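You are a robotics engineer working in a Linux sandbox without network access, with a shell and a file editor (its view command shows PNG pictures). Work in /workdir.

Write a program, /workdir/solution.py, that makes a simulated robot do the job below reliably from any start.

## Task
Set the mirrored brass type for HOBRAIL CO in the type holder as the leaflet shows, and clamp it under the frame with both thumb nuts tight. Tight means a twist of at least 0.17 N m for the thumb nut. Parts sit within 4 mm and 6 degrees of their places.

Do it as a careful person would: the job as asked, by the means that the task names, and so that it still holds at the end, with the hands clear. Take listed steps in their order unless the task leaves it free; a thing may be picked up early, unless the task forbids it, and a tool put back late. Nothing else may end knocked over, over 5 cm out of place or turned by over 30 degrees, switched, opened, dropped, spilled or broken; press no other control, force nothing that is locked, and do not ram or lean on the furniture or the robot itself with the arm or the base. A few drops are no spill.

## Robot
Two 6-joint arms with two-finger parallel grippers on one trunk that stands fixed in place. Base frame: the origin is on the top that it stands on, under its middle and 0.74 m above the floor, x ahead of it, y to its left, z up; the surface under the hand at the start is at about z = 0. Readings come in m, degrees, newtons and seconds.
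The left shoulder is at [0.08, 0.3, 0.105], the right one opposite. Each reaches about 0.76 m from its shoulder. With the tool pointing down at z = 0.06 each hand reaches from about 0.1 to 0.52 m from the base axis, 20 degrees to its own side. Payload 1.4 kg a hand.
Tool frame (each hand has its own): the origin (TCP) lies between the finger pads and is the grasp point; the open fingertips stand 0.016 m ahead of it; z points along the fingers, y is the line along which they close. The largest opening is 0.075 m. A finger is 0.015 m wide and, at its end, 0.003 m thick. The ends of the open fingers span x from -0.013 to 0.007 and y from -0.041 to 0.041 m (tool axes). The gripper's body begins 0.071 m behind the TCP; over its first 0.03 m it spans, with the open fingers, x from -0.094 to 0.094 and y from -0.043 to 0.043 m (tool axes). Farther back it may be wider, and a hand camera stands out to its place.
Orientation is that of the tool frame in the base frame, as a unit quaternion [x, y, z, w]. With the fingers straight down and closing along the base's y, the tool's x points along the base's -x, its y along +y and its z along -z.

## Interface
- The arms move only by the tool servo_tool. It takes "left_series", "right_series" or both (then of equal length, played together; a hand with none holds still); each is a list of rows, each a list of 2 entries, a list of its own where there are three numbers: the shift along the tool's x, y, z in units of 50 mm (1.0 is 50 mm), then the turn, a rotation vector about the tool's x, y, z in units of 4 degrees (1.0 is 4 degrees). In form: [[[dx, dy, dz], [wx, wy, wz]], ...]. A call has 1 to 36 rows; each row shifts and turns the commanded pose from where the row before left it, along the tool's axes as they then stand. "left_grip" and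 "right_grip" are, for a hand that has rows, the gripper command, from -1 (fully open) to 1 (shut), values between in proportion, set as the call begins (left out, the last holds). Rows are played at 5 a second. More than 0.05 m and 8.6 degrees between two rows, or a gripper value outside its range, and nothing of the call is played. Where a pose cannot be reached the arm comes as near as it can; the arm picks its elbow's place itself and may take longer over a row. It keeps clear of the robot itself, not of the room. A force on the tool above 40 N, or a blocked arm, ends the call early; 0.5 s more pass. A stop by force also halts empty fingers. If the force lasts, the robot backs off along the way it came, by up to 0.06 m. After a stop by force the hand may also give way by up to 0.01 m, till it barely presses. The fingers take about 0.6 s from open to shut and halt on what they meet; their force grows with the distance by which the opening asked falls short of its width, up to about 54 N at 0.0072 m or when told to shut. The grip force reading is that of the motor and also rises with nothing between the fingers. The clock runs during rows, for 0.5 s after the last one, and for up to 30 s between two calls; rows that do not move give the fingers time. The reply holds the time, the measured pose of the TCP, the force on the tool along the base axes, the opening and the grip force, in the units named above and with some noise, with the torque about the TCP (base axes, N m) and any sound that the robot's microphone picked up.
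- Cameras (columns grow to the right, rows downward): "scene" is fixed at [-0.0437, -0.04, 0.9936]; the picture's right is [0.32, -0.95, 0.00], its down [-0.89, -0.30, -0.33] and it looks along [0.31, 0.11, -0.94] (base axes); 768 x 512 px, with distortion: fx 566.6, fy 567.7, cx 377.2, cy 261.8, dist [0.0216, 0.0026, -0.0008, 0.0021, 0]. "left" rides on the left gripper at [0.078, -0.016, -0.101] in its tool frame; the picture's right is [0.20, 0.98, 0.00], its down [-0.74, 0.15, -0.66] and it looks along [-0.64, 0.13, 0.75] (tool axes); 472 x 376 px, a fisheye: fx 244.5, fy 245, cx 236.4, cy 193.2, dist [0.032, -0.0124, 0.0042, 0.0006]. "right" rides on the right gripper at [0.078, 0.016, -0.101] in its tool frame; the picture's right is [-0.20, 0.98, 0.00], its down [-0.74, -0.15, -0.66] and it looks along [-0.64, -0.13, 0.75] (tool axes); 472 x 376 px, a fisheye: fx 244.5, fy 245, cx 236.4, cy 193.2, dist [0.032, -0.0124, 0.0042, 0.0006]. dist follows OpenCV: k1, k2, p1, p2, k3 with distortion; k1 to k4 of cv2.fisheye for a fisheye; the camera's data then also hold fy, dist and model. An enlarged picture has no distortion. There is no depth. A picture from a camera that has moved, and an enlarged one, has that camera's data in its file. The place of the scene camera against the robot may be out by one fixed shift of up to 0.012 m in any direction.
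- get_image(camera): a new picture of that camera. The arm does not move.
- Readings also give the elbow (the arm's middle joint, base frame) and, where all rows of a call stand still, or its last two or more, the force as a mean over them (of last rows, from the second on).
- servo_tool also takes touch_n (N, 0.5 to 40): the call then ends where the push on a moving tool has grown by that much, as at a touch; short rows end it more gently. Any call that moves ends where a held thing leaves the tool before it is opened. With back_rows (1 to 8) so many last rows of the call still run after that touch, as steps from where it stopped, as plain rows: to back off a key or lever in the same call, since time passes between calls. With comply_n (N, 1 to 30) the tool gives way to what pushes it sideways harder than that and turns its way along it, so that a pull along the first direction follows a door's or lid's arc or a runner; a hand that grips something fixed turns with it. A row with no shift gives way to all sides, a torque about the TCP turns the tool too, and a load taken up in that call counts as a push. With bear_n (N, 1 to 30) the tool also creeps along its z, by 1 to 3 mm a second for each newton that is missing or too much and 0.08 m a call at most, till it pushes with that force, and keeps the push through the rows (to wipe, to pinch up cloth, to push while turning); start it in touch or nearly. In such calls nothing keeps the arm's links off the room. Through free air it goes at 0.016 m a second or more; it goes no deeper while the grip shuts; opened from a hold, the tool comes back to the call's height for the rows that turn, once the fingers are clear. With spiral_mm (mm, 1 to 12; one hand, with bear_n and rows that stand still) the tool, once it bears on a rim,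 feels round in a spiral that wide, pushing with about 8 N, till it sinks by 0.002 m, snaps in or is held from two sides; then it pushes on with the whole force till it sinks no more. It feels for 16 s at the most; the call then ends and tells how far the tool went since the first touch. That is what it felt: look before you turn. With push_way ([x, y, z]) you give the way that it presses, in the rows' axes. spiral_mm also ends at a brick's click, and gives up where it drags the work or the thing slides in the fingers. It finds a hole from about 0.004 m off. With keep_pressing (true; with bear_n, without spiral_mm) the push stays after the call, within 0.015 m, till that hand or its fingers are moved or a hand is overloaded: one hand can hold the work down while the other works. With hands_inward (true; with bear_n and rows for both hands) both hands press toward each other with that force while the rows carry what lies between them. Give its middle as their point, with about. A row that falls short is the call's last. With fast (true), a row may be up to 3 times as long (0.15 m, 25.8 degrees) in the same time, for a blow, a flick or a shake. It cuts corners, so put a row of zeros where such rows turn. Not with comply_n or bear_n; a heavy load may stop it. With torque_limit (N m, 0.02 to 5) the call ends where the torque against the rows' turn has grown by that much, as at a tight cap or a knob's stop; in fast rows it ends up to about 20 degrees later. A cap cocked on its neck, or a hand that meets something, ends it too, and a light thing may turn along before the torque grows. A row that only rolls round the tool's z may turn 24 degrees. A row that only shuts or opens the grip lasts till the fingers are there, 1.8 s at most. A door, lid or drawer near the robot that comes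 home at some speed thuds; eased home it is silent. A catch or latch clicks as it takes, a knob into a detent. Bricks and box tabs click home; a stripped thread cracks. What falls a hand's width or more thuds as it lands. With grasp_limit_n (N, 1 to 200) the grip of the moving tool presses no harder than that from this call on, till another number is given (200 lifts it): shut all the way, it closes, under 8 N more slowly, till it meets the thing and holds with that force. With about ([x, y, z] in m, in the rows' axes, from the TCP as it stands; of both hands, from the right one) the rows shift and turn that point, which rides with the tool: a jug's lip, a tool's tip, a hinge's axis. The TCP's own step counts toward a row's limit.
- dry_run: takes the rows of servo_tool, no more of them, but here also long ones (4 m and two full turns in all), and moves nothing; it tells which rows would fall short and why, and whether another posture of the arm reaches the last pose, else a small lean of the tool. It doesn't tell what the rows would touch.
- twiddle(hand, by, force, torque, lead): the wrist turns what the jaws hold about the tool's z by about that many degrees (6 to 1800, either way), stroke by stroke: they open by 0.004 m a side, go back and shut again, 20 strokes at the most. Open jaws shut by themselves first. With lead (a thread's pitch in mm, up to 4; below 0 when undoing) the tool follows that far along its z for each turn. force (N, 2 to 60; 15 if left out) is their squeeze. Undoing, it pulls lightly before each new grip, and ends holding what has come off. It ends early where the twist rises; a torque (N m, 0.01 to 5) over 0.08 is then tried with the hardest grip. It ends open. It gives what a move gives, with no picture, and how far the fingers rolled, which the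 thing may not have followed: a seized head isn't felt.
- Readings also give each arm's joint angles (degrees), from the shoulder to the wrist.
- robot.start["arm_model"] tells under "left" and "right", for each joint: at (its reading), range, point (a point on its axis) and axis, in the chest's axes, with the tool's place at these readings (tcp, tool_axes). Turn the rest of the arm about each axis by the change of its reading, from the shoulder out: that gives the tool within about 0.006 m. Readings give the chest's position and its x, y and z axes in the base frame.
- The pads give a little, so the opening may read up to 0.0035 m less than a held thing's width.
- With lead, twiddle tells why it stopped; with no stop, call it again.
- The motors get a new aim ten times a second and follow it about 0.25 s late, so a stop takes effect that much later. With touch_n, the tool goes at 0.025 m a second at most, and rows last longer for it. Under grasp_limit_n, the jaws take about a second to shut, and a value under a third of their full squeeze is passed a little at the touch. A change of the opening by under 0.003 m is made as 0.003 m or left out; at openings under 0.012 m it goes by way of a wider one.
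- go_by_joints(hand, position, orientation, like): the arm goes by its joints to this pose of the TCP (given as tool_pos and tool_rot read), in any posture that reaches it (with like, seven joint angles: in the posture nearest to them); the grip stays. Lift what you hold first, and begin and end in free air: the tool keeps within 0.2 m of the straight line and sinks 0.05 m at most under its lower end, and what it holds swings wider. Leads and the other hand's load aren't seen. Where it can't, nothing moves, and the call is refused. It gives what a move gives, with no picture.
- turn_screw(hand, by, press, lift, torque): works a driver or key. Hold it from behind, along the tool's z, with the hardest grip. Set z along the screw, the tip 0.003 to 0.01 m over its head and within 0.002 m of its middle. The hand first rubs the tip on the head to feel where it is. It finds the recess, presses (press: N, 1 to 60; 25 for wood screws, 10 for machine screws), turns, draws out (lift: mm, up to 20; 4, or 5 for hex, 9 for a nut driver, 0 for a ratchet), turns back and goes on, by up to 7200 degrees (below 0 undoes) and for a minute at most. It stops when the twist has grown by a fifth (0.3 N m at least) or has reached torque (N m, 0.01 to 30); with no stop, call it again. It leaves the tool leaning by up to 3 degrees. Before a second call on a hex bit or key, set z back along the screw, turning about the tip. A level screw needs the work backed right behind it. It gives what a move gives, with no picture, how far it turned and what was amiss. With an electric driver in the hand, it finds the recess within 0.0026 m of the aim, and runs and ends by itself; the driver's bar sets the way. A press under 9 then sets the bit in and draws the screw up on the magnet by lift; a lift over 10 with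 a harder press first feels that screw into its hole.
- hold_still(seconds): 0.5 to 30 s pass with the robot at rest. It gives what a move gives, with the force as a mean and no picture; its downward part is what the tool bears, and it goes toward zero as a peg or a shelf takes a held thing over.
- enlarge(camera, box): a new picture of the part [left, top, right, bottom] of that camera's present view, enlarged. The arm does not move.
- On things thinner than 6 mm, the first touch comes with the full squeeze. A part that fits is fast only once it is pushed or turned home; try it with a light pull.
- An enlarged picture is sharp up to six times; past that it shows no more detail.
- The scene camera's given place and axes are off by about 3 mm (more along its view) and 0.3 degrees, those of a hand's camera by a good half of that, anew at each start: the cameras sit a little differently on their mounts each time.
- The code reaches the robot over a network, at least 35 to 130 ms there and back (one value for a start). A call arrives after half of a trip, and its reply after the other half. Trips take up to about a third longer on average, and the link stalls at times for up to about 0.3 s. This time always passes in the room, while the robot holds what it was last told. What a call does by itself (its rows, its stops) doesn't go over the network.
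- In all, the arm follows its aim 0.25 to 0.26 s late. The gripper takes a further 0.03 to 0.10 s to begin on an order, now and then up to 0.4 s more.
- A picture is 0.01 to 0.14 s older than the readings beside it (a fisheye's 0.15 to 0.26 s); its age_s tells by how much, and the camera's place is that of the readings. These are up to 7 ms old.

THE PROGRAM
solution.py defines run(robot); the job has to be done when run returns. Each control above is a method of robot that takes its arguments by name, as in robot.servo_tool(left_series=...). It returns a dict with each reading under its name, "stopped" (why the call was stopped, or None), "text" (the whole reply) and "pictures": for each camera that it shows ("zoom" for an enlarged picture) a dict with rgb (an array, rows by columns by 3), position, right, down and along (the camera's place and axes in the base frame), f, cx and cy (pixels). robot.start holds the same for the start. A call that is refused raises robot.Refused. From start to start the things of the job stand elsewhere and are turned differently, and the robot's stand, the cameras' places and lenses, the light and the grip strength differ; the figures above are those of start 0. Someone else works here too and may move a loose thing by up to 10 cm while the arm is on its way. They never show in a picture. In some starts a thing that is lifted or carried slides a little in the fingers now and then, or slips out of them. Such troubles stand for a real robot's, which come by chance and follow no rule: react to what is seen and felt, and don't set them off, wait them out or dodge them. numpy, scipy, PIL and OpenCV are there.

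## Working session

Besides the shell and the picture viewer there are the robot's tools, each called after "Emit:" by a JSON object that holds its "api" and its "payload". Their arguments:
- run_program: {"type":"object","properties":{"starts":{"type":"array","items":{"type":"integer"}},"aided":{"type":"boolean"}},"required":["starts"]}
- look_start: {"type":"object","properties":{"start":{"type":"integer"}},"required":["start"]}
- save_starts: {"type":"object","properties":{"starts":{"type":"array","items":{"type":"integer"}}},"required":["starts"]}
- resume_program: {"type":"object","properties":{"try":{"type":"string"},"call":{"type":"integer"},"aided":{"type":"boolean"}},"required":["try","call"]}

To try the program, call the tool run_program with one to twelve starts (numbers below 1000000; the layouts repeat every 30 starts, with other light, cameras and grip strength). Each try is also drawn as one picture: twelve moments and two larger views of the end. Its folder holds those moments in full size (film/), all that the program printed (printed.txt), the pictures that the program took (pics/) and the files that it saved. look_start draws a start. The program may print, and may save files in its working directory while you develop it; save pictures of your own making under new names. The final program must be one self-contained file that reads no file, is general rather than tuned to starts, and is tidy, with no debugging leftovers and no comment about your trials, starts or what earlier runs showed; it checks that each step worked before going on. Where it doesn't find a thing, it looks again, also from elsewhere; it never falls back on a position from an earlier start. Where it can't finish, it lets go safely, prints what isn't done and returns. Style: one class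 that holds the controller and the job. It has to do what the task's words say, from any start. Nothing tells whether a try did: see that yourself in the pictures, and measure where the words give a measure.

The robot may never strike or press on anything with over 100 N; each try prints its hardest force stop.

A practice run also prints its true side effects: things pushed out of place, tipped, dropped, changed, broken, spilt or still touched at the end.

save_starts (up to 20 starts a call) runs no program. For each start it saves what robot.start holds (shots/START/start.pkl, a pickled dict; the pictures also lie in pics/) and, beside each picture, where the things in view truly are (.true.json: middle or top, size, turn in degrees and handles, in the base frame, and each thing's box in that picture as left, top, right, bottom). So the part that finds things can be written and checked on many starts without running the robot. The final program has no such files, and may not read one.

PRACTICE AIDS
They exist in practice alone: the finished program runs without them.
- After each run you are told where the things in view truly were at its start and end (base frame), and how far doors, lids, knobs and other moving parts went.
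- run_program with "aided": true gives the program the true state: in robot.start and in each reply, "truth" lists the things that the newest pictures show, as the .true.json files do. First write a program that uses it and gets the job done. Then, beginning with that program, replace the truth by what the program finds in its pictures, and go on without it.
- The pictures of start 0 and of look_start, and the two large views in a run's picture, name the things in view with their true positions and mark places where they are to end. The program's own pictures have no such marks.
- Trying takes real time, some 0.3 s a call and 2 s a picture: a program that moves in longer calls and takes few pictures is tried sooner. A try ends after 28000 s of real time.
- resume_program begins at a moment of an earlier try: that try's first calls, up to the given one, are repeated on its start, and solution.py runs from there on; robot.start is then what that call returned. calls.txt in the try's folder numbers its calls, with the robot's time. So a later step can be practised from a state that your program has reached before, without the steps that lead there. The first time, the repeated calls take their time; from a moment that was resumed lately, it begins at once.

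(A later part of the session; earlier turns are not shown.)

Emit:
{"api": "run_program", "payload": {"starts": [1], "aided": true}}

```text
start 1: the program ran to its end; ended at 9 s after 14 calls; force stops 0; side effects: none; picture: runs/005_start1/film.png
truly, at the start (base frame, m): type holder middle [0.238, 0.018, 0.03], turned -108.0 degrees; letter h block middle [0.195, -0.214, 0.024], turned -19.0 degrees; letter o block middle [0.319, 0.417, 0.024], turned -143.0 degrees; letter b block middle [0.428, -0.162, 0.024], turned -102.0 degrees; letter r block middle [0.406, 0.411, 0.024], turned -139.0 degrees; letter a block middle [0.2, 0.303, 0.024], turned -160.0 degrees; letter i block middle [0.493, 0.01, 0.024], turned -126.0 degrees; letter l block middle [0.448, 0.112, 0.024], turned -32.0 degrees; spacer block middle [0.185, 0.338, 0.024], turned -98.0 degrees; letter c block middle [0.34, -0.208, 0.024], turned 144.0 degrees; letter o block middle [0.491, 0.097, 0.024], turned 173.0 degrees; clamp frame middle [0.38, 0.09, 0.024], turned -90.0 degrees; thumb nut middle [0.439, 0.197, 0.02], turned 96.0 degrees; thumb nut middle [0.412, -0.079, 0.02], turned 61.0 degrees; type board middle [0.345, 0.09, 0.01], turned -90.0 degrees; blue t-shirt middle [0.282, -0.519, 0.032], its own corners (two of the hem, then the upper outer ends) [[0.361, -0.515, 0.001], [0.289, -0.523, 0.001], [0.233, -0.421, 0.001], [0.337, -0.596, 0.001]], the middle of its top edge [0.198, -0.497, 0.005], 20% lying open
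truly, at the end (base frame, m): type holder middle [0.238, 0.018, 0.03], turned -108.0 degrees; letter h block middle [0.195, -0.214, 0.024], turned -19.0 degrees; letter o block middle [0.319, 0.417, 0.024], turned -143.0 degrees; letter b block middle [0.428, -0.162, 0.024], turned -102.0 degrees; letter r block middle [0.406, 0.411, 0.024], turned -139.0 degrees; letter a block middle [0.2, 0.303, 0.024], turned -160.0 degrees; letter i block middle [0.493, 0.01, 0.024], turned -126.0 degrees; letter l block middle [0.448, 0.112, 0.024], turned -32.0 degrees; spacer block middle [0.185, 0.338, 0.024], turned -98.0 degrees; letter c block middle [0.34, -0.208, 0.024], turned 144.0 degrees; letter o block middle [0.491, 0.097, 0.024], turned 173.0 degrees; clamp frame middle [0.38, 0.09, 0.024], turned -90.0 degrees; thumb nut middle [0.439, 0.197, 0.02], turned 96.0 degrees; thumb nut middle [0.412, -0.079, 0.02], turned 61.0 degrees; type board middle [0.345, 0.09, 0.01], turned -90.0 degrees; blue t-shirt middle [0.282, -0.519, 0.032], its own corners (two of the hem, then the upper outer ends) [[0.361, -0.515, 0.001], [0.289, -0.523, 0.001], [0.233, -0.421, 0.001], [0.337, -0.596, 0.001]], the middle of its top edge [0.198, -0.497, 0.005], 20% lying open
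, 'left_finger_force', 'left_joint angles', 'left_elbow', 'right_tool_pos', 'right_tool_rot', 'right_force', 'right_wrist_torque', 'right_grip_width', 'right_finger_force', 'right_joint angles', 'right_elbow', 'chest position', 'chest axes', 'truth', 'pictures'] {}
t: 7.9
left_tool_pos: [0.3331, 0.2964, 0.0831]
left_tool_rot: [0.001, 1.0, -0.003, -0.022]
left_force: [0.8, 0.1, 0.6]
left_wrist_torque: [-0.03, -0.04, 0.04]
left_grip_width: 0.038
left_finger_force: 0.1
left_joint angles: [0.5, 12.8, 0.0, 100.3, 69.4, 89.7, 0.4]
left_elbow: [0.1391, 0.299, 0.3619]
right_tool_pos: [0.3001, -0.2, 0.0988]
right_tool_rot: [0.0, 1.0, 0.002, -0.004]
right_force: [0.1, -0.2, -0.8]
right_wrist_torque: [-0.01, 0.01, 0.01]
right_grip_width: 0.075
right_finger_force: 0.2
right_joint angles: [19.2, 7.0, 0.0, 103.1, 70.3, 89.7, 19.1]
right_elbow: [0.1086, -0.2828, 0.3671]
chest position: [0.0001, 0.0001, 0.1052]
chest axes: [[1.0, 0.0, 0.0], [0.0, 1.0, 0.0], [0.0, 0.0, 1.0]]
== grip real 0.29 ['stopped', 'text', 't', 'left_tool_pos', 'left_tool_rot', 'left_force', 'left_mean force', 'left_wrist_torque', 'left_grip_width', 'left_finger_force', 'left_joint angles', 'left_elbow', 'right_tool_pos', 'right_tool_rot', 'right_force', 'right_mean force', 'right_wrist_torque', 'right_grip_width', 'right_finger_force', 'right_joint angles', 'right_elbow', "left joints allow a turn about the tool's z of", 'chest position', 'chest axes', 'truth', 'pictures'] {}
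t: 9.3
left_tool_pos: [0.333, 0.2964, 0.0832]
left_tool_rot: [0.001, 1.0, -0.003, -0.022]
left_force: [0.0, -0.7, 0.2]
left_mean force: [-0.12, -0.15, 0.14]
left_wrist_torque: [0.01, 0.0, 0.01]
left_grip_width: 0.0
left_finger_force: 39.0
left_joint angles: [0.5, 12.8, 0.0, 100.3, 69.4, 89.7, 0.4]
left_elbow: [0.1391, 0.299, 0.3619]
right_tool_pos: [0.3002, -0.2, 0.0988]
right_tool_rot: [0.0, 1.0, 0.002, -0.004]
right_force: [0.4, -0.1, -0.4]
right_mean force: [-0.12, -0.1, -0.05]
right_wrist_torque: [0.01, 0.02, 0.02]
right_grip_width: 0.075
right_finger_force: 0.2
right_joint angles: [19.2, 7.0, 0.0, 103.1, 70.2, 89.7, 19.1]
right_elbow: [0.1086, -0.2828, 0.3671]
left joints allow a turn about the tool's z of: [120.0, -120.0]
chest position: [0.0001, 0.0001, 0.1052]
chest axes: [[1.0, 0.0, 0.0], [0.0, 1.0, 0.0], [0.0, 0.0, 1.0]]
== enl real 0.36 ['stopped', 'text', '3.17 times; it has an f, cx and cy of its own', 'truth', 'pictures'] {'zoom': ((472, 472, 3), 774.4, 223.1, 348.6)}
3.17 times; it has an f, cx and cy of its own
```

```bash
cd /workdir; cut -c1-330 runs/005_start1/printed.txt | grep -v -E '^(right_|chest|left_elbow)' ; cat runs/005_start1/calls.txt | cut -c1-200; ls runs/005_start1/pics; cat runs/005_start1/pics/*zoom.json
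```

```text
/workdir/runs/005_start1
== still real 0.21 ['stopped', 'text', 't', 'left_tool_pos', 'left_tool_rot', 'left_force', 'left_mean force', 'left_wrist_torque', 'left_grip_width', 'left_finger_force', 'left_joint angles', 'left_elbow', 'right_tool_pos', 'right_tool_rot', 'right_force', 'right_mean force', 'right_wrist_torque', 'right_grip_width', 'right_fin
t: 0.8
left_tool_pos: [0.394, 0.2962, 0.111]
left_tool_rot: [0.0, 1.0, -0.003, -0.019]
left_force: [0.4, -0.3, -0.9]
left_mean force: [-0.41, 0.06, 0.06]
left_wrist_torque: [-0.02, -0.01, -0.02]
left_grip_width: 0.075
left_finger_force: 0.1
left_joint angles: [0.4, 25.8, 0.0, 76.4, 80.0, 89.7, 0.4]
left joints allow a turn about the tool's z of: [120.0, -120.0]
== move real 0.32 ['stopped', 'text', 't', 'left_tool_pos', 'left_tool_rot', 'left_force', 'left_wrist_torque', 'left_grip_width', 'left_finger_force', 'left_joint angles', 'left_elbow', 'right_tool_pos', 'right_tool_rot', 'right_force', 'right_wrist_torque', 'right_grip_width', 'right_finger_force', 'right_joint angles', 'right
t: 2.0
left_tool_pos: [0.3338, 0.2955, 0.0836]
left_tool_rot: [0.002, 1.0, -0.003, -0.02]
left_force: [2.9, 0.5, 0.1]
left_wrist_torque: [-0.02, -0.02, 0.0]
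left_grip_width: 0.075
left_finger_force: 0.0
left_joint angles: [0.6, 12.8, 0.0, 100.2, 69.3, 89.7, 0.5]
left joints allow a turn about the tool's z of: [120.0, -120.0]
== still real 0.27 ['stopped', 'text', 't', 'left_tool_pos', 'left_tool_rot', 'left_force', 'left_mean force', 'left_wrist_torque', 'left_grip_width', 'left_finger_force', 'left_joint angles', 'left_elbow', 'right_tool_pos', 'right_tool_rot', 'right_force', 'right_mean force', 'right_wrist_torque', 'right_grip_width', 'right_fin
t: 3.1
left_tool_pos: [0.3337, 0.2966, 0.0835]
left_tool_rot: [0.001, 1.0, -0.003, -0.021]
left_force: [1.5, -0.6, 0.3]
left_mean force: [0.37, 0.13, 0.24]
left_wrist_torque: [-0.03, 0.02, 0.01]
left_grip_width: 0.075
left_finger_force: 0.1
left_joint angles: [0.5, 12.8, 0.0, 100.2, 69.3, 89.7, 0.4]
left joints allow a turn about the tool's z of: [120.0, -120.0]
== hold real 0.23 ['stopped', 'text', 't', 'left_tool_pos', 'left_tool_rot', 'left_force', 'left_mean force', 'left_wrist_torque', 'left_grip_width', 'left_finger_force', 'left_joint angles', 'left_elbow', 'right_tool_pos', 'right_tool_rot', 'right_force', 'right_mean force', 'right_wrist_torque', 'right_grip_width', 'right_fing
t: 4.2
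left_tool_pos: [0.3337, 0.2966, 0.0835]
left_tool_rot: [0.001, 1.0, -0.003, -0.021]
left_force: [0.5, 0.4, 0.8]
left_mean force: [0.55, 0.02, 0.09]
left_wrist_torque: [0.06, 0.01, -0.01]
left_grip_width: 0.075
left_finger_force: 0.1
left_joint angles: [0.5, 12.8, 0.0, 100.2, 69.3, 89.7, 0.4]
== img real 0.46 ['stopped', 'text', 'taken', 'truth', 'pictures'] {'left': ((376, 472, 3), 244.5, 236.4, 193.2)}
taken
== enl real 0.38 ['stopped', 'text', '0.45 times; it has an f, cx and cy of its own', 'truth', 'pictures'] {'zoom': ((472, 472, 3), 110.0, 235.8, 235.8)}
0.45 times; it has an f, cx and cy of its own
== enl real 0.33 ['stopped', 'text', '1.76 times; it has an f, cx and cy of its own', 'truth', 'pictures'] {'zoom': ((472, 472, 3), 430.8, 226.0, 458.1)}
1.76 times; it has an f, cx and cy of its own
== grip real 0.29 ['stopped', 'text', 't', 'left_tool_pos', 'left_tool_rot', 'left_force', 'left_mean force', 'left_wrist_torque', 'left_grip_width', 'left_finger_force', 'left_joint angles', 'left_elbow', 'right_tool_pos', 'right_tool_rot', 'right_force', 'right_mean force', 'right_wrist_torque', 'right_grip_width', 'right_fing
t: 5.8
left_tool_pos: [0.3331, 0.2964, 0.0831]
left_tool_rot: [0.001, 1.0, -0.003, -0.022]
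left_force: [0.1, -0.1, -0.1]
left_mean force: [0.41, 0.15, 0.34]
left_wrist_torque: [-0.03, -0.02, 0.01]
left_grip_width: 0.038
left_finger_force: 0.1
left_joint angles: [0.5, 12.8, 0.0, 100.3, 69.4, 89.7, 0.4]
left joints allow a turn about the tool's z of: [120.0, -120.0]
== enl real 0.53 ['stopped', 'text', '3.17 times; it has an f, cx and cy of its own', 'truth', 'pictures'] {'zoom': ((472, 472, 3), 774.4, 223.1, 348.6)}
3.17 times; it has an f, cx and cy of its own
== dry real 0.08 ['stopped', 'text', 'left hand would fall short', 'truth', 'pictures'] {}
left hand would fall short: row 2 (row 2: joint 4 at its end (1 is at the shoulder); short by 0.152 m and 0.0 degrees; no clear posture reaches the last pose from here)
== gbj real 0.32 ['stopped', 'text', 't', 'left_tool_pos', 'left_tool_rot', 'left_force', 'left_wrist_torque', 'left_grip_width', 'left_finger_force', 'left_joint angles', 'left_elbow', 'right_tool_pos', 'right_tool_rot', 'right_force', 'right_wrist_torque', 'right_grip_width', 'right_finger_force', 'right_joint angles', 'right_
t: 7.1
left_tool_pos: [0.333, 0.2965, 0.0832]
left_tool_rot: [0.001, 1.0, -0.003, -0.022]
left_force: [0.2, 0.2, -0.4]
left_wrist_torque: [-0.02, 0.01, 0.0]
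left_grip_width: 0.038
left_finger_force: 0.0
left_joint angles: [0.5, 12.8, 0.0, 100.3, 69.3, 89.7, 0.4]
== gbj real 0.19 ['stopped', 'text', 't', 'left_tool_pos', 'left_tool_rot', 'left_force', 'left_wrist_torque', 'left_grip_width', 'left_finger_force', 'left_joint angles', 'left_elbow', 'right_tool_pos', 'right_tool_rot', 'right_force', 'right_wrist_torque', 'right_grip_width', 'right_finger_force', 'right_joint angles', 'right_
t: 7.9
left_tool_pos: [0.3331, 0.2964, 0.0831]
left_tool_rot: [0.001, 1.0, -0.003, -0.022]
left_force: [0.8, 0.1, 0.6]
left_wrist_torque: [-0.03, -0.04, 0.04]
left_grip_width: 0.038
left_finger_force: 0.1
left_joint angles: [0.5, 12.8, 0.0, 100.3, 69.4, 89.7, 0.4]
== grip real 0.29 ['stopped', 'text', 't', 'left_tool_pos', 'left_tool_rot', 'left_force', 'left_mean force', 'left_wrist_torque', 'left_grip_width', 'left_finger_force', 'left_joint angles', 'left_elbow', 'right_tool_pos', 'right_tool_rot', 'right_force', 'right_mean force', 'right_wrist_torque', 'right_grip_width', 'right_fing
t: 9.3
left_tool_pos: [0.333, 0.2964, 0.0832]
left_tool_rot: [0.001, 1.0, -0.003, -0.022]
left_force: [0.0, -0.7, 0.2]
left_mean force: [-0.12, -0.15, 0.14]
left_wrist_torque: [0.01, 0.0, 0.01]
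left_grip_width: 0.0
left_finger_force: 39.0
left_joint angles: [0.5, 12.8, 0.0, 100.3, 69.4, 89.7, 0.4]
left joints allow a turn about the tool's z of: [120.0, -120.0]
== enl real 0.36 ['stopped', 'text', '3.17 times; it has an f, cx and cy of its own', 'truth', 'pictures'] {'zoom': ((472, 472, 3), 774.4, 223.1, 348.6)}
3.17 times; it has an f, cx and cy of its own
1 0.8 s servo_tool
2 2.0 s servo_tool
3 3.1 s servo_tool
4 4.2 s hold_still
5 4.3 s get_image
6 4.3 s enlarge
7 4.4 s enlarge
8 5.8 s servo_tool
9 5.9 s enlarge
10 6.0 s dry_run
11 7.1 s go_by_joints
12 7.9 s go_by_joints
13 9.3 s servo_tool
14 9.3 s enlarge
000_left.json
000_left.png
000_right.json
000_right.png
000_scene.json
000_scene.png
005_left.json
005_left.png
006_zoom.json
006_zoom.png
007_zoom.json
007_zoom.png
010_zoom.json
010_zoom.png
015_zoom.json
015_zoom.png
{"position": [0.2603, 0.2809, 0.188], "right": [-0.201, 0.9796, 0.0015], "down": [0.7655, 0.1562, 0.6242], "along": [0.6112, 0.1266, -0.7813], "f": 110.0, "cx": 235.8, "cy": 235.8, "age_s": 0.194}{"position": [0.2603, 0.2809, 0.188], "right": [-0.201, 0.9796, 0.0015], "down": [0.7655, 0.1562, 0.6242], "along": [0.6112, 0.1266, -0.7813], "f": 430.8, "cx": 226.0, "cy": 458.1, "age_s": 0.184}{"position": [0.26, 0.281, 0.1878], "right": [-0.2009, 0.9796, 0.0021], "down": [0.7671, 0.156, 0.6223], "along": [0.6093, 0.1266, -0.7828], "f": 774.4, "cx": 223.1, "cy": 348.6, "age_s": 0.188}{"position": [0.26, 0.281, 0.1879], "right": [-0.201, 0.9796, 0.0022], "down": [0.7673, 0.1561, 0.622], "along": [0.609, 0.1267, -0.783], "f": 774.4, "cx": 223.1, "cy": 348.6, "age_s": 0.197}
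```

```bash
cd /workdir; cat > dev/sheet.py <<'EOF'
import sys
from PIL import Image, ImageDraw
def sheet(files,out,cols=3,scale=1.0):
    ims=[Image.open(f).convert('RGB') for f in files]
    w=int(max(i.width for i in ims)*scale);h=int(max(i.height for i in ims)*scale)
    W=Image.new('RGB',(w*min(cols,len(ims)),h*((len(ims)+cols-1)//cols)))
    for j,i in enumerate(ims):
        i=i.resize((int(i.width*scale),int(i.height*scale)),Image.LANCZOS)
        ImageDraw.Draw(i).text((2,2),files[j].split('/')[-1],fill=(0,255,0))
        W.paste(i,((j%cols)*w,(j//cols)*h))
    W.save(out)
if __name__=='__main__':
    sheet(sys.argv[4:],sys.argv[1],int(sys.argv[2]),float(sys.argv[3]))
EOF
python3 dev/sheet.py dev/a.png 3 1 runs/005_start1/pics/{005_left,006_zoom,007_zoom,010_zoom,015_zoom,000_right}.png
```

```text
(no output)
```

View /workdir/dev/a.png

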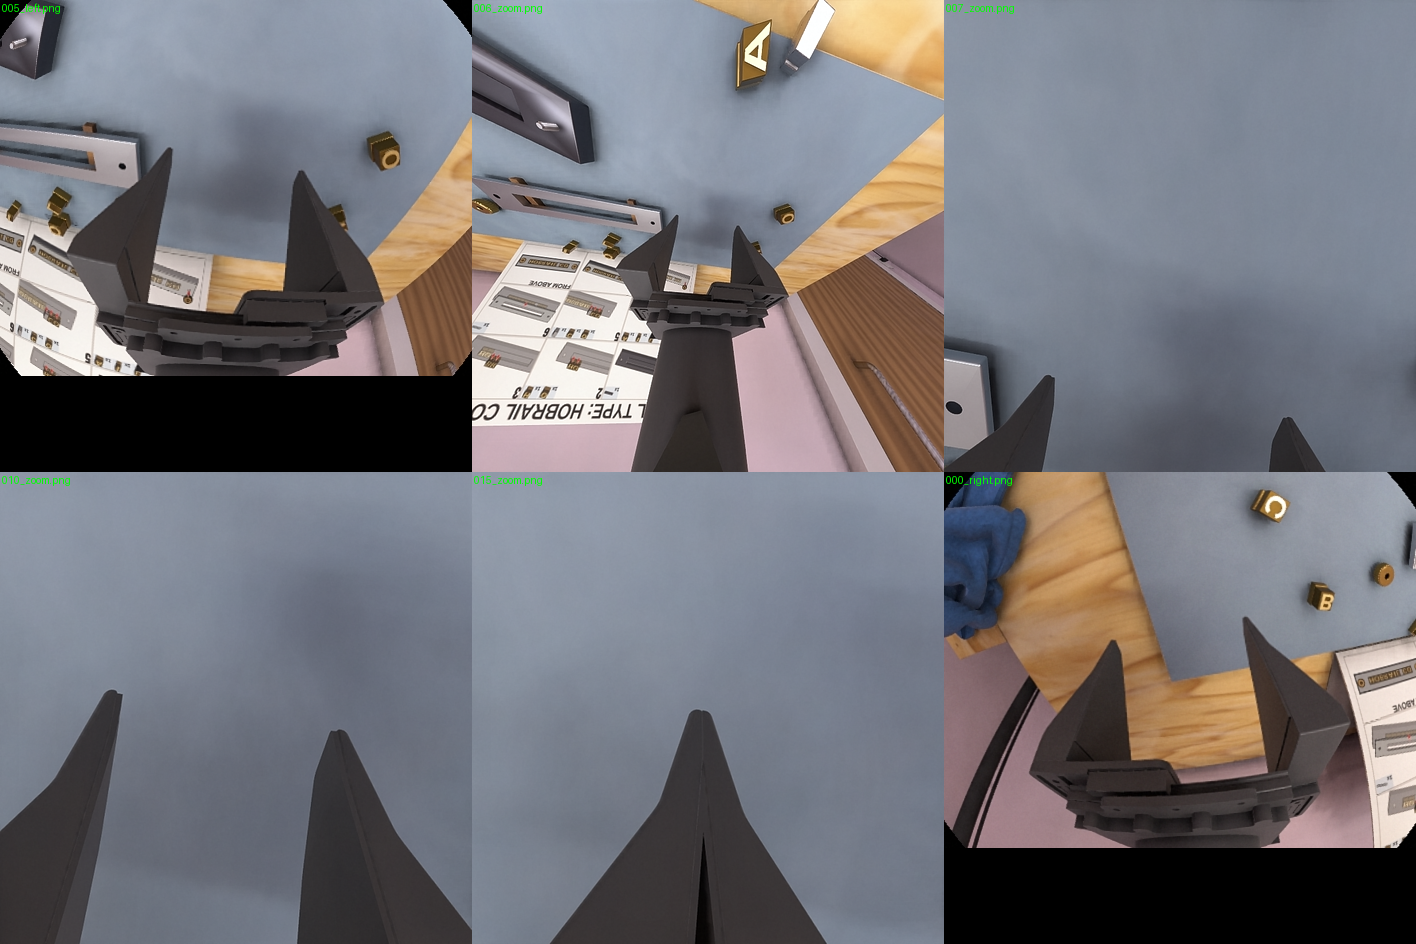

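```bash
cd /workdir; cat > dev/lib0.py <<'EOF'
import numpy as np, pickle, cv2
from scipy.spatial.transform import Rotation as Rot
def rv(v): return cv2.Rodrigues(np.asarray(v,float))[0]
def logr(R): return Rot.from_matrix(R).as_rotvec()
def T(R=None,p=(0,0,0)):
    M=np.eye(4)
    if R is not None: M[:3,:3]=R
    M[:3,3]=p
    return M
def inv(M): return T(M[:3,:3].T,-M[:3,:3].T@M[:3,3])
def down(yaw,tilt=0,side=0):
    return rv([0,0,np.radians(yaw)])@rv([0,-np.radians(tilt),0])@rv([np.radians(side),0,0])@np.diag([-1.,1,-1])
J=[0,1,3,4,5,6]
class Arm:
    def __init__(s,m,chest):
        s.at=np.radians(np.array(m['at'])[J]); s.rng=np.radians(np.array(m['range'])[J])
        s.pt=np.array(m['point'])[J]+chest; s.ax=np.array(m['axis'])[J]; s.ax/=np.linalg.norm(s.ax,axis=1)[:,None]
        u,_,vt=np.linalg.svd(np.array(m['tool_axes']).T)
        s.T0=T(u@vt,np.array(m['tcp'])+chest)
    def fk(s,q,jac=False):
        M=np.eye(4);A=[];P=[]
        for i in range(6):
            A.append(M[:3,:3]@s.ax[i]);P.append(M[:3,:3]@s.pt[i]+M[:3,3])
            R=rv(s.ax[i]*(q[i]-s.at[i])); M=M@T(R,s.pt[i]-R@s.pt[i])
        M=M@s.T0
        if not jac: return M
        A=np.array(A);P=np.array(P)
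        return M,np.vstack([np.cross(A,M[:3,3]-P).T,A.T])
class Bot:
    def __init__(s,robot):
        s.r=robot; s.s=dict(robot.start); s.log=[]
        if 'arm_model' in robot.start: s.model=robot.start['arm_model']
        s.truth=robot.start.get('truth')
        s.fish={h:{k:v for k,v in p.items() if k!='rgb'} for h,p in robot.start['pictures'].items()}
    def call(s,name,**k):
        r=getattr(s.r,name)(**k)
        if 't' in r: s.s=r
        if r['stopped']: print('STOP',name,r['stopped'])
        return r
    def pose(s,h): return T(Rot.from_quat(s.s[h+'_tool_rot']).as_matrix(),s.s[h+'_tool_pos'])
    def rows(s,A,B,step=0.03,ang=8,nmin=1):
        D=inv(A)@B; w=logr(D[:3,:3]); d=D[:3,3]
        n=int(max(nmin,np.ceil(np.linalg.norm(d)/step),np.ceil(np.degrees(np.linalg.norm(w))/ang)))
        return [[(rv(w*i/n).T@d/n/0.05).tolist(),(np.degrees(w)/n/4).tolist()] for i in range(n)]
    def go(s,h,B,step=0.03,settle=2,**k):
        rows=s.rows(s.pose(h),B,step)+[[[0,0,0],[0,0,0]]]*settle
        for i in range(0,len(rows),36): r=s.call('servo_tool',**{h+'_series':rows[i:i+36]},**k)
        return r
    def shift(s,h,d,w=(0,0,0),settle=0,step=0.03,**k):
        A=s.pose(h);B=T(rv(np.radians(w))@A[:3,:3],A[:3,3]+d)
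        return s.go(h,B,step,settle,**k)
    def grip(s,h,w,n=3,**k):
        return s.call('servo_tool',**{h+'_series':[[[0,0,0],[0,0,0]]]*n,h+'_grip':float(np.clip(1-2*w/0.075,-1,1))},**k)
    def snap(s,cam,box=None,tag=''):
        r=s.r.get_image(camera=cam) if box is None else s.r.enlarge(camera=cam,box=[float(b) for b in box])
        p=dict(list(r['pictures'].values())[0]); p['cam']=cam;p['tag']=tag
        p['state']={k:v for k,v in s.s.items() if k not in('pictures','text','truth','arm_model')}
        p['truth']=r.get('truth')
        s.log.append(p); return p
    def save(s): pickle.dump(dict(log=s.log,model=getattr(s,'model',None),truth=s.truth),open('log.pkl','wb'))
EOF
cat > solution.py <<'EOF'
import sys; sys.path.insert(0,'/workdir/dev')
from lib0 import *
def run(robot):
    b=Bot(robot); np.set_printoptions(precision=4,suppress=True,linewidth=200)
    print(type(b.truth), str(b.truth)[:300])
    arms={h:Arm(b.model[h],np.array([0,0,0.105])) for h in('left','right')}
    def rep(h,B=None):
        A=b.pose(h); F=arms[h].fk(np.radians(np.array(b.s[h+'_joint angles'])[J]))
        print(h,A[:3,3],'err',None if B is None else ((A[:3,3]-B[:3,3])*1000).round(1),None if B is None else np.degrees(logr(A[:3,:3]@B[:3,:3].T)).round(1),'fk',((F[:3,3]-A[:3,3])*1000).round(1),np.degrees(logr(F[:3,:3]@A[:3,:3].T)).round(1),b.s[h+'_joint angles'],b.s[h+'_force'])
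    h='left'
    for (x,y,z,yaw,tilt) in [(0.3,0.15,0.12,-60,0),(0.25,0.02,0.12,-108,0),(0.24,0.0,0.09,-108,0),(0.22,-0.04,0.08,-108,0),(0.26,0.08,0.08,-108,0),(0.28,0.08,0.08,-60,0),(0.3,0.1,0.08,-20,0),(0.38,0.12,0.08,-90,0),(0.38,0.17,0.07,-90,0),(0.40,0.18,0.07,-20,0),(0.38,0.05,0.08,-90,15)]:
        B=T(down(yaw,tilt),(x,y,z)); b.go(h,B); rep(h,B); b.go(h,B); rep(h,B)
        b.snap(h,[0,0,472,376]); b.snap(h,[90,0,380,240]); b.snap(h,[160,20,310,170])
    B=T(down(-90,0),(0.38,0.17,0.07)); b.go(h,B);b.go(h,B)
    b.snap(h,[130,0,340,210],'step')
    for ax in range(3):
        for sg in [1]*6+[-1]*8:
            d=np.zeros(3);d[ax]=sg*0.0005
            b.shift(h,d); rep(h,B); b.snap(h,[130,0,340,210],'step')
    try:
        p=b.snap(h,[130,-60,340,150],'neg'); print(p['f'],p['cx'],p['cy'])
    except robot.Refused as e: print(e)
    b.save()
EOF
```

```text
(no output)
```

Emit:
{"api": "run_program", "payload": {"starts": [1], "aided": true}}

```text
start 1: the program ran to its end; ended at 80 s after 143 calls; force stops 0; side effects: none; picture: runs/006_start1/film.png
truly, at the start (base frame, m): type holder middle [0.238, 0.018, 0.03], turned -108.0 degrees; letter h block middle [0.195, -0.214, 0.024], turned -19.0 degrees; letter o block middle [0.319, 0.417, 0.024], turned -143.0 degrees; letter b block middle [0.428, -0.162, 0.024], turned -102.0 degrees; letter r block middle [0.406, 0.411, 0.024], turned -139.0 degrees; letter a block middle [0.2, 0.303, 0.024], turned -160.0 degrees; letter i block middle [0.493, 0.01, 0.024], turned -126.0 degrees; letter l block middle [0.448, 0.112, 0.024], turned -32.0 degrees; spacer block middle [0.185, 0.338, 0.024], turned -98.0 degrees; letter c block middle [0.34, -0.208, 0.024], turned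 144.0 degrees; letter o block middle [0.491, 0.097, 0.024], turned 173.0 degrees; clamp frame middle [0.38, 0.09, 0.024], turned -90.0 degrees; thumb nut middle [0.439, 0.197, 0.02], turned 96.0 degrees; thumb nut middle [0.412, -0.079, 0.02], turned 61.0 degrees; type board middle [0.345, 0.09, 0.01], turned -90.0 degrees; blue t-shirt middle [0.282, -0.519, 0.032], its own corners (two of the hem, then the upper outer ends) [[0.361, -0.515, 0.001], [0.289, -0.523, 0.001], [0.233, -0.421, 0.001], [0.337, -0.596, 0.001]], the middle of its top edge [0.198, -0.497, 0.005], 20% lying open
truly, at the end (base frame, m): type holder middle [0.238, 0.018, 0.03], turned -108.0 degrees; letter h block middle [0.195, -0.214, 0.024], turned -19.0 degrees; letter o block middle [0.319, 0.417, 0.024], turned -143.0 degrees; letter b block middle [0.428, -0.162, 0.024], turned -102.0 degrees; letter r block middle [0.406, 0.411, 0.024], turned -139.0 degrees; letter a block middle [0.2, 0.303, 0.024], turned -160.0 degrees; letter i block middle [0.493, 0.01, 0.024], turned -126.0 degrees; letter l block middle [0.448, 0.112, 0.024], turned -32.0 degrees; spacer block middle [0.185, 0.338, 0.024], turned -98.0 degrees; letter c block middle [0.34, -0.208, 0.024], turned 144.0 degrees; letter o block middle [0.491, 0.097, 0.024], turned 173.0 degrees; clamp frame middle [0.38, 0.09, 0.024], turned -90.0 degrees; thumb nut middle [0.439, 0.197, 0.02], turned 96.0 degrees; thumb nut middle [0.412, -0.079, 0.02], turned 61.0 degrees; type board middle [0.345, 0.09, 0.01], turned -90.0 degrees; type leaflet middle [0.615, 0.09, 0.133], turned -90.0 degrees
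3, -61.7] [0.5, -0.5, 0.0]
left [0.3779 0.1731 0.0696] err [-2.1  3.1 -0.4] [ 0.4  0.1 -0.2] fk [ 0.4 -0.2  0.2] [-0.1 -0.1 -0. ] [28.4, 20.7, 0.0, 92.7, 66.8, 90.3, -61.8] [-0.3, 0.6, -0.2]
left [0.3785 0.1721 0.0705] err [-1.5  2.1  0.5] [ 0.2 -0.1 -0.2] fk [-0.1 -0.   0.1] [0.1 0.  0.1] [28.5, 20.7, 0.0, 92.5, 66.9, 90.3, -61.6] [-0.9, -0.5, -0.1]
left [0.3785 0.172  0.0705] err [-1.5  2.   0.5] [ 0.2 -0.1 -0.2] fk [ 0.3 -0.1  0.1] [ 0.  -0.1  0.1] [28.5, 20.7, 0.0, 92.5, 66.8, 90.3, -61.6] [-0.7, 0.0, 0.0]
left [0.3784 0.172  0.071 ] err [-1.6  2.   1. ] [ 0.3  0.  -0.2] fk [0.1 0.1 0.1] [-0.  -0.1  0.1] [28.5, 20.7, 0.0, 92.4, 67.0, 90.3, -61.6] [-1.8, 0.1, -0.3]
left [0.3782 0.1718 0.0711] err [-1.8  1.8  1.1] [ 0.3 -0.2 -0.1] fk [ 0.3  0.3 -0. ] [-0.   0.1 -0. ] [28.5, 20.7, 0.0, 92.4, 67.0, 90.3, -61.6] [-1.1, -0.1, -0.1]
left [0.3781 0.1721 0.0719] err [-1.9  2.1  1.9] [ 0.3  0.  -0.1] fk [ 0.5 -0.1  0. ] [-0.  -0.1 -0. ] [28.5, 20.7, 0.0, 92.2, 67.2, 90.3, -61.6] [-0.3, 0.4, -0.1]
left [0.3781 0.1721 0.0719] err [-1.9  2.1  1.9] [ 0.3  0.  -0.1] fk [ 0.5 -0.1  0. ] [-0.  -0.1 -0. ] [28.5, 20.7, 0.0, 92.2, 67.2, 90.3, -61.6] [-0.3, 0.1, 0.5]
left [0.3782 0.1721 0.072 ] err [-1.8  2.1  2. ] [ 0.3  0.  -0.1] fk [ 0.4 -0.1 -0.1] [-0.  -0.1 -0. ] [28.5, 20.7, 0.0, 92.2, 67.2, 90.3, -61.6] [-0.2, -0.2, 0.1]
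left [0.3785 0.1716 0.0722] err [-1.5  1.6  2.2] [ 0.3  0.  -0.2] fk [0.5 0.2 0.1] [-0.1 -0.1  0.1] [28.5, 20.7, 0.0, 92.1, 67.2, 90.3, -61.6] [-1.4, 0.3, -0.3]
left [0.3785 0.1718 0.0723] err [-1.5  1.8  2.3] [ 0.2 -0.1 -0.2] fk [ 0.1  0.2 -0.4] [0.1 0.  0.1] [28.5, 20.7, 0.0, 92.2, 67.2, 90.3, -61.6] [-1.3, 0.8, 0.3]
left [0.3785 0.1718 0.0723] err [-1.5  1.8  2.3] [ 0.2 -0.1 -0.2] fk [ 0.5 -0.   0. ] [ 0.  -0.1  0.1] [28.5, 20.7, 0.0, 92.1, 67.2, 90.3, -61.6] [0.2, -0.2, -0.1]
left [0.3788 0.1715 0.072 ] err [-1.2  1.5  2. ] [ 0.2 -0.1 -0.2] fk [-0.  -0.3 -0.1] [ 0.  -0.1 -0. ] [28.6, 20.7, 0.0, 92.2, 67.1, 90.3, -61.6] [0.0, 0.0, 0.8]
left [0.3789 0.1716 0.072 ] err [-1.1  1.6  2. ] [ 0.2 -0.1 -0.2] fk [ 0.1  0.2 -0.1] [ 0.  -0.1  0.1] [28.5, 20.7, 0.0, 92.2, 67.1, 90.3, -61.6] [0.1, 0.7, 0.5]
left [0.3793 0.1715 0.0718] err [-0.7  1.5  1.8] [ 0.2 -0.2 -0.2] fk [0.  0.1 0.1] [ 0.  -0.1  0.1] [28.5, 20.7, 0.0, 92.2, 67.0, 90.3, -61.6] [-0.4, 0.0, 0.2]
left [0.3793 0.1715 0.0717] err [-0.7  1.5  1.7] [ 0.2 -0.2 -0.2] fk [0.  0.1 0.2] [ 0.  -0.1  0.1] [28.5, 20.7, 0.0, 92.2, 67.0, 90.3, -61.6] [-0.2, -0.5, -0.1]
-60.0 is not a number from 0 to 376
```

```bash
cd /workdir; sed -E 's/fk \[[^]]*\] \[[^]]*\]//' runs/006_start1/printed.txt | cut -c1-170 | head -56; python3 - <<'EOF'
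import pickle,sys
from PIL import Image
L=pickle.load(open('runs/006_start1/log.pkl','rb'))['log']
W=Image.new('RGB',(472*4,472*3))
for j,i in enumerate([3,4,7,8,10,11,16,19,22,25,28,29]):
    W.paste(Image.fromarray(L[i]['rgb']),((j%4)*472,(j//4)*472))
W.save('dev/a.png')
EOF
```

```text
<class 'list'> [{'name': 'type holder', 'centre': [0.238, 0.018, 0.03], 'size': [0.261, 0.056, 0.036], 'yaw': -108.0, 'tilt': 0, 'foot_top_z': [0.012, 0.048]}, {'name': '
left [0.3005 0.1498 0.1192] err [ 0.5 -0.2 -0.8] [0.1 0.1 0.3]  [35.6, 11.2, 0.0, 93.6, 75.3, 90.0, -24.2] [-0.1, -0.3, -0.3]
left [0.3005 0.1498 0.1191] err [ 0.5 -0.2 -0.9] [0.1 0.1 0.3]  [35.6, 11.2, 0.0, 93.6, 75.3, 90.0, -24.2] [0.0, -0.8, 0.3]
left [0.2479 0.0213 0.1221] err [-2.1  1.3  2.1] [-0.5 -0.2  0.2]  [61.4, 20.1, 0.0, 81.4, 77.9, 90.0, -46.5] [-0.8, 0.3, 0.0]
left [0.2492 0.0201 0.1201] err [-0.8  0.1  0.1] [ 0.4  0.2 -0.4]  [61.4, 21.3, 0.0, 80.3, 78.7, 90.0, -47.0] [-0.4, 0.0, -0.7]
left [ 0.2412 -0.0003  0.0911] err [ 1.2 -0.3  1.1] [-0.2  0.  -0.6]  [63.9, 24.3, 0.0, 82.7, 73.0, 90.0, -44.6] [0.7, 0.6, 0.1]
left [ 0.2399 -0.0002  0.0895] err [-0.1 -0.2 -0.5] [ 0.1 -0.1  0.2]  [64.2, 24.3, 0.0, 83.0, 72.7, 90.2, -43.7] [0.2, 0.4, -0.7]
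left [ 0.22   -0.0397  0.0795] err [ 0.   0.3 -0.5] [-0.2 -0.1  0.2]  [69.0, 31.0, 0.0, 75.4, 73.4, 90.1, -38.9] [-1.9, 1.6, -1.0]
left [ 0.2203 -0.0399  0.08  ] err [0.3 0.1 0. ] [ 0.2 -0.   0. ]  [69.0, 31.4, 0.0, 74.7, 74.0, 90.1, -38.9] [-0.9, 0.7, -0.1]
left [0.2602 0.0783 0.0795] err [ 0.2 -1.7 -0.5] [0.6 0.2 0.2]  [54.8, 12.4, 0.0, 101.3, 66.8, 90.2, -53.0] [0.1, -1.3, 0.1]
left [0.2598 0.0811 0.0794] err [-0.2  1.1 -0.6] [-0.1  0.2 -0.2]  [54.4, 11.3, 0.0, 102.5, 66.2, 89.8, -53.8] [1.3, -0.2, -0.5]
left [0.2782 0.08   0.0807] err [-1.8  0.   0.7] [-0.5 -0.4 -0.4]  [47.1, 17.6, 0.0, 94.1, 67.7, 89.9, -13.3] [-0.1, 0.2, 0.1]
left [0.2807 0.0797 0.0796] err [ 0.7 -0.3 -0.4] [ 0.1  0.1 -0. ]  [46.8, 18.8, 0.0, 93.0, 68.4, 89.9, -13.2] [-1.4, 0.2, -0.5]
left [0.3009 0.0995 0.0794] err [ 0.9 -0.5 -0.6] [ 0.2  0.2 -0. ]  [37.4, 19.1, 0.0, 92.6, 68.6, 90.0, 17.3] [-0.3, -1.3, -0.5]
left [0.2994 0.1004 0.0806] err [-0.6  0.4  0.6] [0.  0.  0.1]  [37.4, 18.4, 0.0, 93.2, 68.4, 90.0, 17.5] [-0.5, 0.4, -0.4]
left [0.3779 0.1207 0.081 ] err [-2.1  0.7  1. ] [ 0.  -0.2  0.5]  [35.1, 26.2, 0.0, 82.2, 71.4, 90.2, -54.4] [0.4, 0.1, -0.4]
left [0.38   0.1209 0.0805] err [0.  0.9 0.5] [ 0.1 -0.2  0.1]  [34.9, 26.6, 0.0, 81.8, 71.5, 90.2, -55.0] [-0.4, 0.6, -0.9]
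left [0.3821 0.1683 0.0682] err [ 2.1 -1.7 -1.8] [ 0.2  0.3 -0.2]  [28.6, 22.1, 0.0, 91.0, 67.2, 90.0, -61.6] [0.5, -0.3, 0.5]
left [0.3801 0.1697 0.0691] err [ 0.1 -0.3 -0.9] [-0.   0.2 -0.2]  [28.6, 21.3, 0.0, 92.0, 66.8, 90.0, -61.6] [0.6, -0.4, 0.6]
left [0.399  0.1803 0.0723] err [-1.   0.3  2.3] [-0.2 -0.4 -0.3]  [19.5, 29.5, 0.0, 79.2, 70.8, 90.0, -0.8] [-1.8, 0.3, -0.4]
left [0.4001 0.1816 0.0701] err [0.1 1.6 0.1] [-0.1 -0.1 -0. ]  [19.3, 30.2, 0.0, 78.7, 71.0, 89.9, -0.8] [-0.6, -0.2, -0.4]
left [0.3823 0.0518 0.079 ] err [ 2.3  1.8 -1. ] [0.3 0.5 0.8]  [37.5, 28.2, 0.0, 78.8, 64.2, 78.3, -50.7] [-0.7, 0.0, -0.5]
left [0.3807 0.0487 0.0786] err [ 0.7 -1.3 -1.4] [ 0.1  0.2 -0. ]  [38.0, 28.1, 0.0, 78.9, 63.8, 78.2, -51.0] [0.6, -0.5, -0.1]
left [0.3791 0.1714 0.0709] err [-0.9  1.4  0.9] [ 0.3  0.  -0.1]  [28.5, 20.9, 0.0, 92.1, 67.0, 90.3, -61.6] [0.4, -0.8, -0.6]
left [0.3794 0.1719 0.0709] err [-0.6  1.9  0.9] [ 0.3  0.  -0.1]  [28.4, 20.9, 0.0, 92.1, 67.0, 90.3, -61.7] [-0.6, 0.1, 0.3]
left [0.3794 0.1719 0.0709] err [-0.6  1.9  0.9] [ 0.3 -0.2 -0.1]  [28.4, 20.9, 0.0, 92.1, 67.0, 90.3, -61.6] [0.2, 0.7, 0.5]
left [0.3805 0.1716 0.0708] err [0.5 1.6 0.8] [ 0.2 -0.1 -0.1]  [28.4, 21.1, 0.0, 91.9, 67.0, 90.3, -61.7] [-0.6, 0.5, -0.5]
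left [0.3805 0.1716 0.0709] err [0.5 1.6 0.9] [ 0.2 -0.1 -0.1]  [28.4, 21.1, 0.0, 91.9, 67.0, 90.3, -61.7] [-1.0, 0.3, 0.4]
left [0.3809 0.1712 0.07  ] err [0.9 1.2 0. ] [ 0.3  0.  -0.1]  [28.4, 21.3, 0.0, 91.8, 67.0, 90.3, -61.6] [-0.2, -0.2, 0.1]
left [0.3808 0.1713 0.0701] err [0.8 1.3 0.1] [ 0.3  0.  -0.1]  [28.4, 21.3, 0.0, 91.8, 67.0, 90.3, -61.7] [-0.9, 0.8, -0.2]
left [0.3809 0.1714 0.07  ] err [0.9 1.4 0. ] [ 0.3  0.  -0.1]  [28.4, 21.3, 0.0, 91.8, 67.0, 90.3, -61.7] [0.2, 0.1, 0.0]
left [0.3809 0.1715 0.07  ] err [0.9 1.5 0. ] [ 0.3  0.  -0.1]  [28.4, 21.3, 0.0, 91.8, 67.0, 90.3, -61.7] [0.3, -0.4, 0.3]
left [0.3804 0.1713 0.0698] err [ 0.4  1.3 -0.2] [ 0.3  0.  -0.1]  [28.4, 21.3, 0.0, 91.9, 67.0, 90.3, -61.7] [0.5, 0.6, -0.4]
left [0.3804 0.1714 0.0698] err [ 0.4  1.4 -0.2] [ 0.3  0.  -0.1]  [28.4, 21.3, 0.0, 91.9, 67.0, 90.3, -61.7] [0.4, -0.8, -0.1]
left [0.3803 0.172  0.0701] err [0.3 2.  0.1] [ 0.3  0.  -0.1]  [28.4, 21.2, 0.0, 92.0, 67.0, 90.3, -61.7] [1.0, -0.6, 0.6]
left [0.3789 0.1719 0.0687] err [-1.1  1.9 -1.3] [ 0.4  0.2 -0.1]  [28.5, 21.1, 0.0, 92.4, 66.9, 90.3, -61.7] [-0.1, -0.1, -1.4]
left [0.3789 0.1721 0.0696] err [-1.1  2.1 -0.4] [ 0.2  0.1 -0.1]  [28.5, 21.0, 0.0, 92.4, 66.9, 90.3, -61.7] [0.7, 0.1, -0.7]
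left [0.3789 0.172  0.0695] err [-1.1  2.  -0.5] [ 0.4  0.1 -0.2]  [28.5, 21.0, 0.0, 92.4, 66.9, 90.3, -61.7] [1.3, -0.9, 0.3]
left [0.3779 0.1722 0.0691] err [-2.1  2.2 -0.9] [ 0.4  0.2 -0.2]  [28.5, 20.9, 0.0, 92.6, 66.9, 90.3, -61.7] [-0.5, -1.1, -0.1]
left [0.3782 0.1729 0.0693] err [-1.8  2.9 -0.7] [ 0.4  0.2 -0.2]  [28.4, 20.9, 0.0, 92.6, 66.9, 90.3, -61.7] [0.1, -0.5, -0.6]
left [0.3781 0.1732 0.0691] err [-1.9  3.2 -0.9] [ 0.4  0.2 -0.2]  [28.4, 20.9, 0.0, 92.6, 66.9, 90.3, -61.7] [0.7, 0.4, 0.6]
left [0.3781 0.1732 0.0691] err [-1.9  3.2 -0.9] [ 0.4  0.2 -0.2]  [28.4, 20.9, 0.0, 92.6, 66.9, 90.3, -61.7] [0.6, -0.7, 0.2]
left [0.378  0.1749 0.0689] err [-2.   4.9 -1.1] [ 0.4  0.2 -0. ]  [28.2, 20.7, 0.0, 92.9, 66.8, 90.3, -61.9] [-0.3, -1.5, -0.2]
left [0.3774 0.1738 0.0689] err [-2.6  3.8 -1.1] [ 0.4  0.2 -0.2]  [28.3, 20.7, 0.0, 92.9, 66.8, 90.3, -61.9] [1.1, 0.1, 1.0]
left [0.3777 0.1744 0.0688] err [-2.3  4.4 -1.2] [ 0.4  0.2 -0.1]  [28.2, 20.7, 0.0, 92.9, 66.8, 90.3, -61.9] [0.0, -0.8, -0.3]
left [0.3776 0.174  0.0688] err [-2.4  4.  -1.2] [ 0.4  0.2 -0.2]  [28.3, 20.7, 0.0, 92.9, 66.8, 90.3, -61.9] [0.4, 0.4, 0.1]
left [0.3776 0.1741 0.0689] err [-2.4  4.1 -1.1] [ 0.4  0.2 -0.2]  [28.3, 20.7, 0.0, 92.9, 66.8, 90.3, -61.9] [-0.4, 0.9, 0.0]
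left [0.3774 0.1737 0.0691] err [-2.6  3.7 -0.9] [ 0.4  0.2 -0.2]  [28.4, 20.7, 0.0, 92.9, 66.8, 90.3, -61.9] [-0.3, -0.3, -0.5]
left [0.3775 0.1738 0.0691] err [-2.5  3.8 -0.9] [ 0.4  0.2 -0.2]  [28.3, 20.7, 0.0, 92.9, 66.8, 90.3, -61.9] [0.0, -0.7, 0.1]
left [0.3776 0.1729 0.0698] err [-2.4  2.9 -0.2] [ 0.4  0.1 -0.2]  [28.5, 20.7, 0.0, 92.7, 66.9, 90.3, -61.7] [0.5, -0.5, 0.0]
left [0.3779 0.1731 0.0696] err [-2.1  3.1 -0.4] [ 0.4  0.1 -0.2]  [28.4, 20.7, 0.0, 92.7, 66.8, 90.3, -61.8] [-0.3, 0.6, -0.2]
left [0.3785 0.1721 0.0705] err [-1.5  2.1  0.5] [ 0.2 -0.1 -0.2]  [28.5, 20.7, 0.0, 92.5, 66.9, 90.3, -61.6] [-0.9, -0.5, -0.1]
left [0.3785 0.172  0.0705] err [-1.5  2.   0.5] [ 0.2 -0.1 -0.2]  [28.5, 20.7, 0.0, 92.5, 66.8, 90.3, -61.6] [-0.7, 0.0, 0.0]
left [0.3784 0.172  0.071 ] err [-1.6  2.   1. ] [ 0.3  0.  -0.2]  [28.5, 20.7, 0.0, 92.4, 67.0, 90.3, -61.6] [-1.8, 0.1, -0.3]
left [0.3782 0.1718 0.0711] err [-1.8  1.8  1.1] [ 0.3 -0.2 -0.1]  [28.5, 20.7, 0.0, 92.4, 67.0, 90.3, -61.6] [-1.1, -0.1, -0.1]
left [0.3781 0.1721 0.0719] err [-1.9  2.1  1.9] [ 0.3  0.  -0.1]  [28.5, 20.7, 0.0, 92.2, 67.2, 90.3, -61.6] [-0.3, 0.4, -0.1]
```

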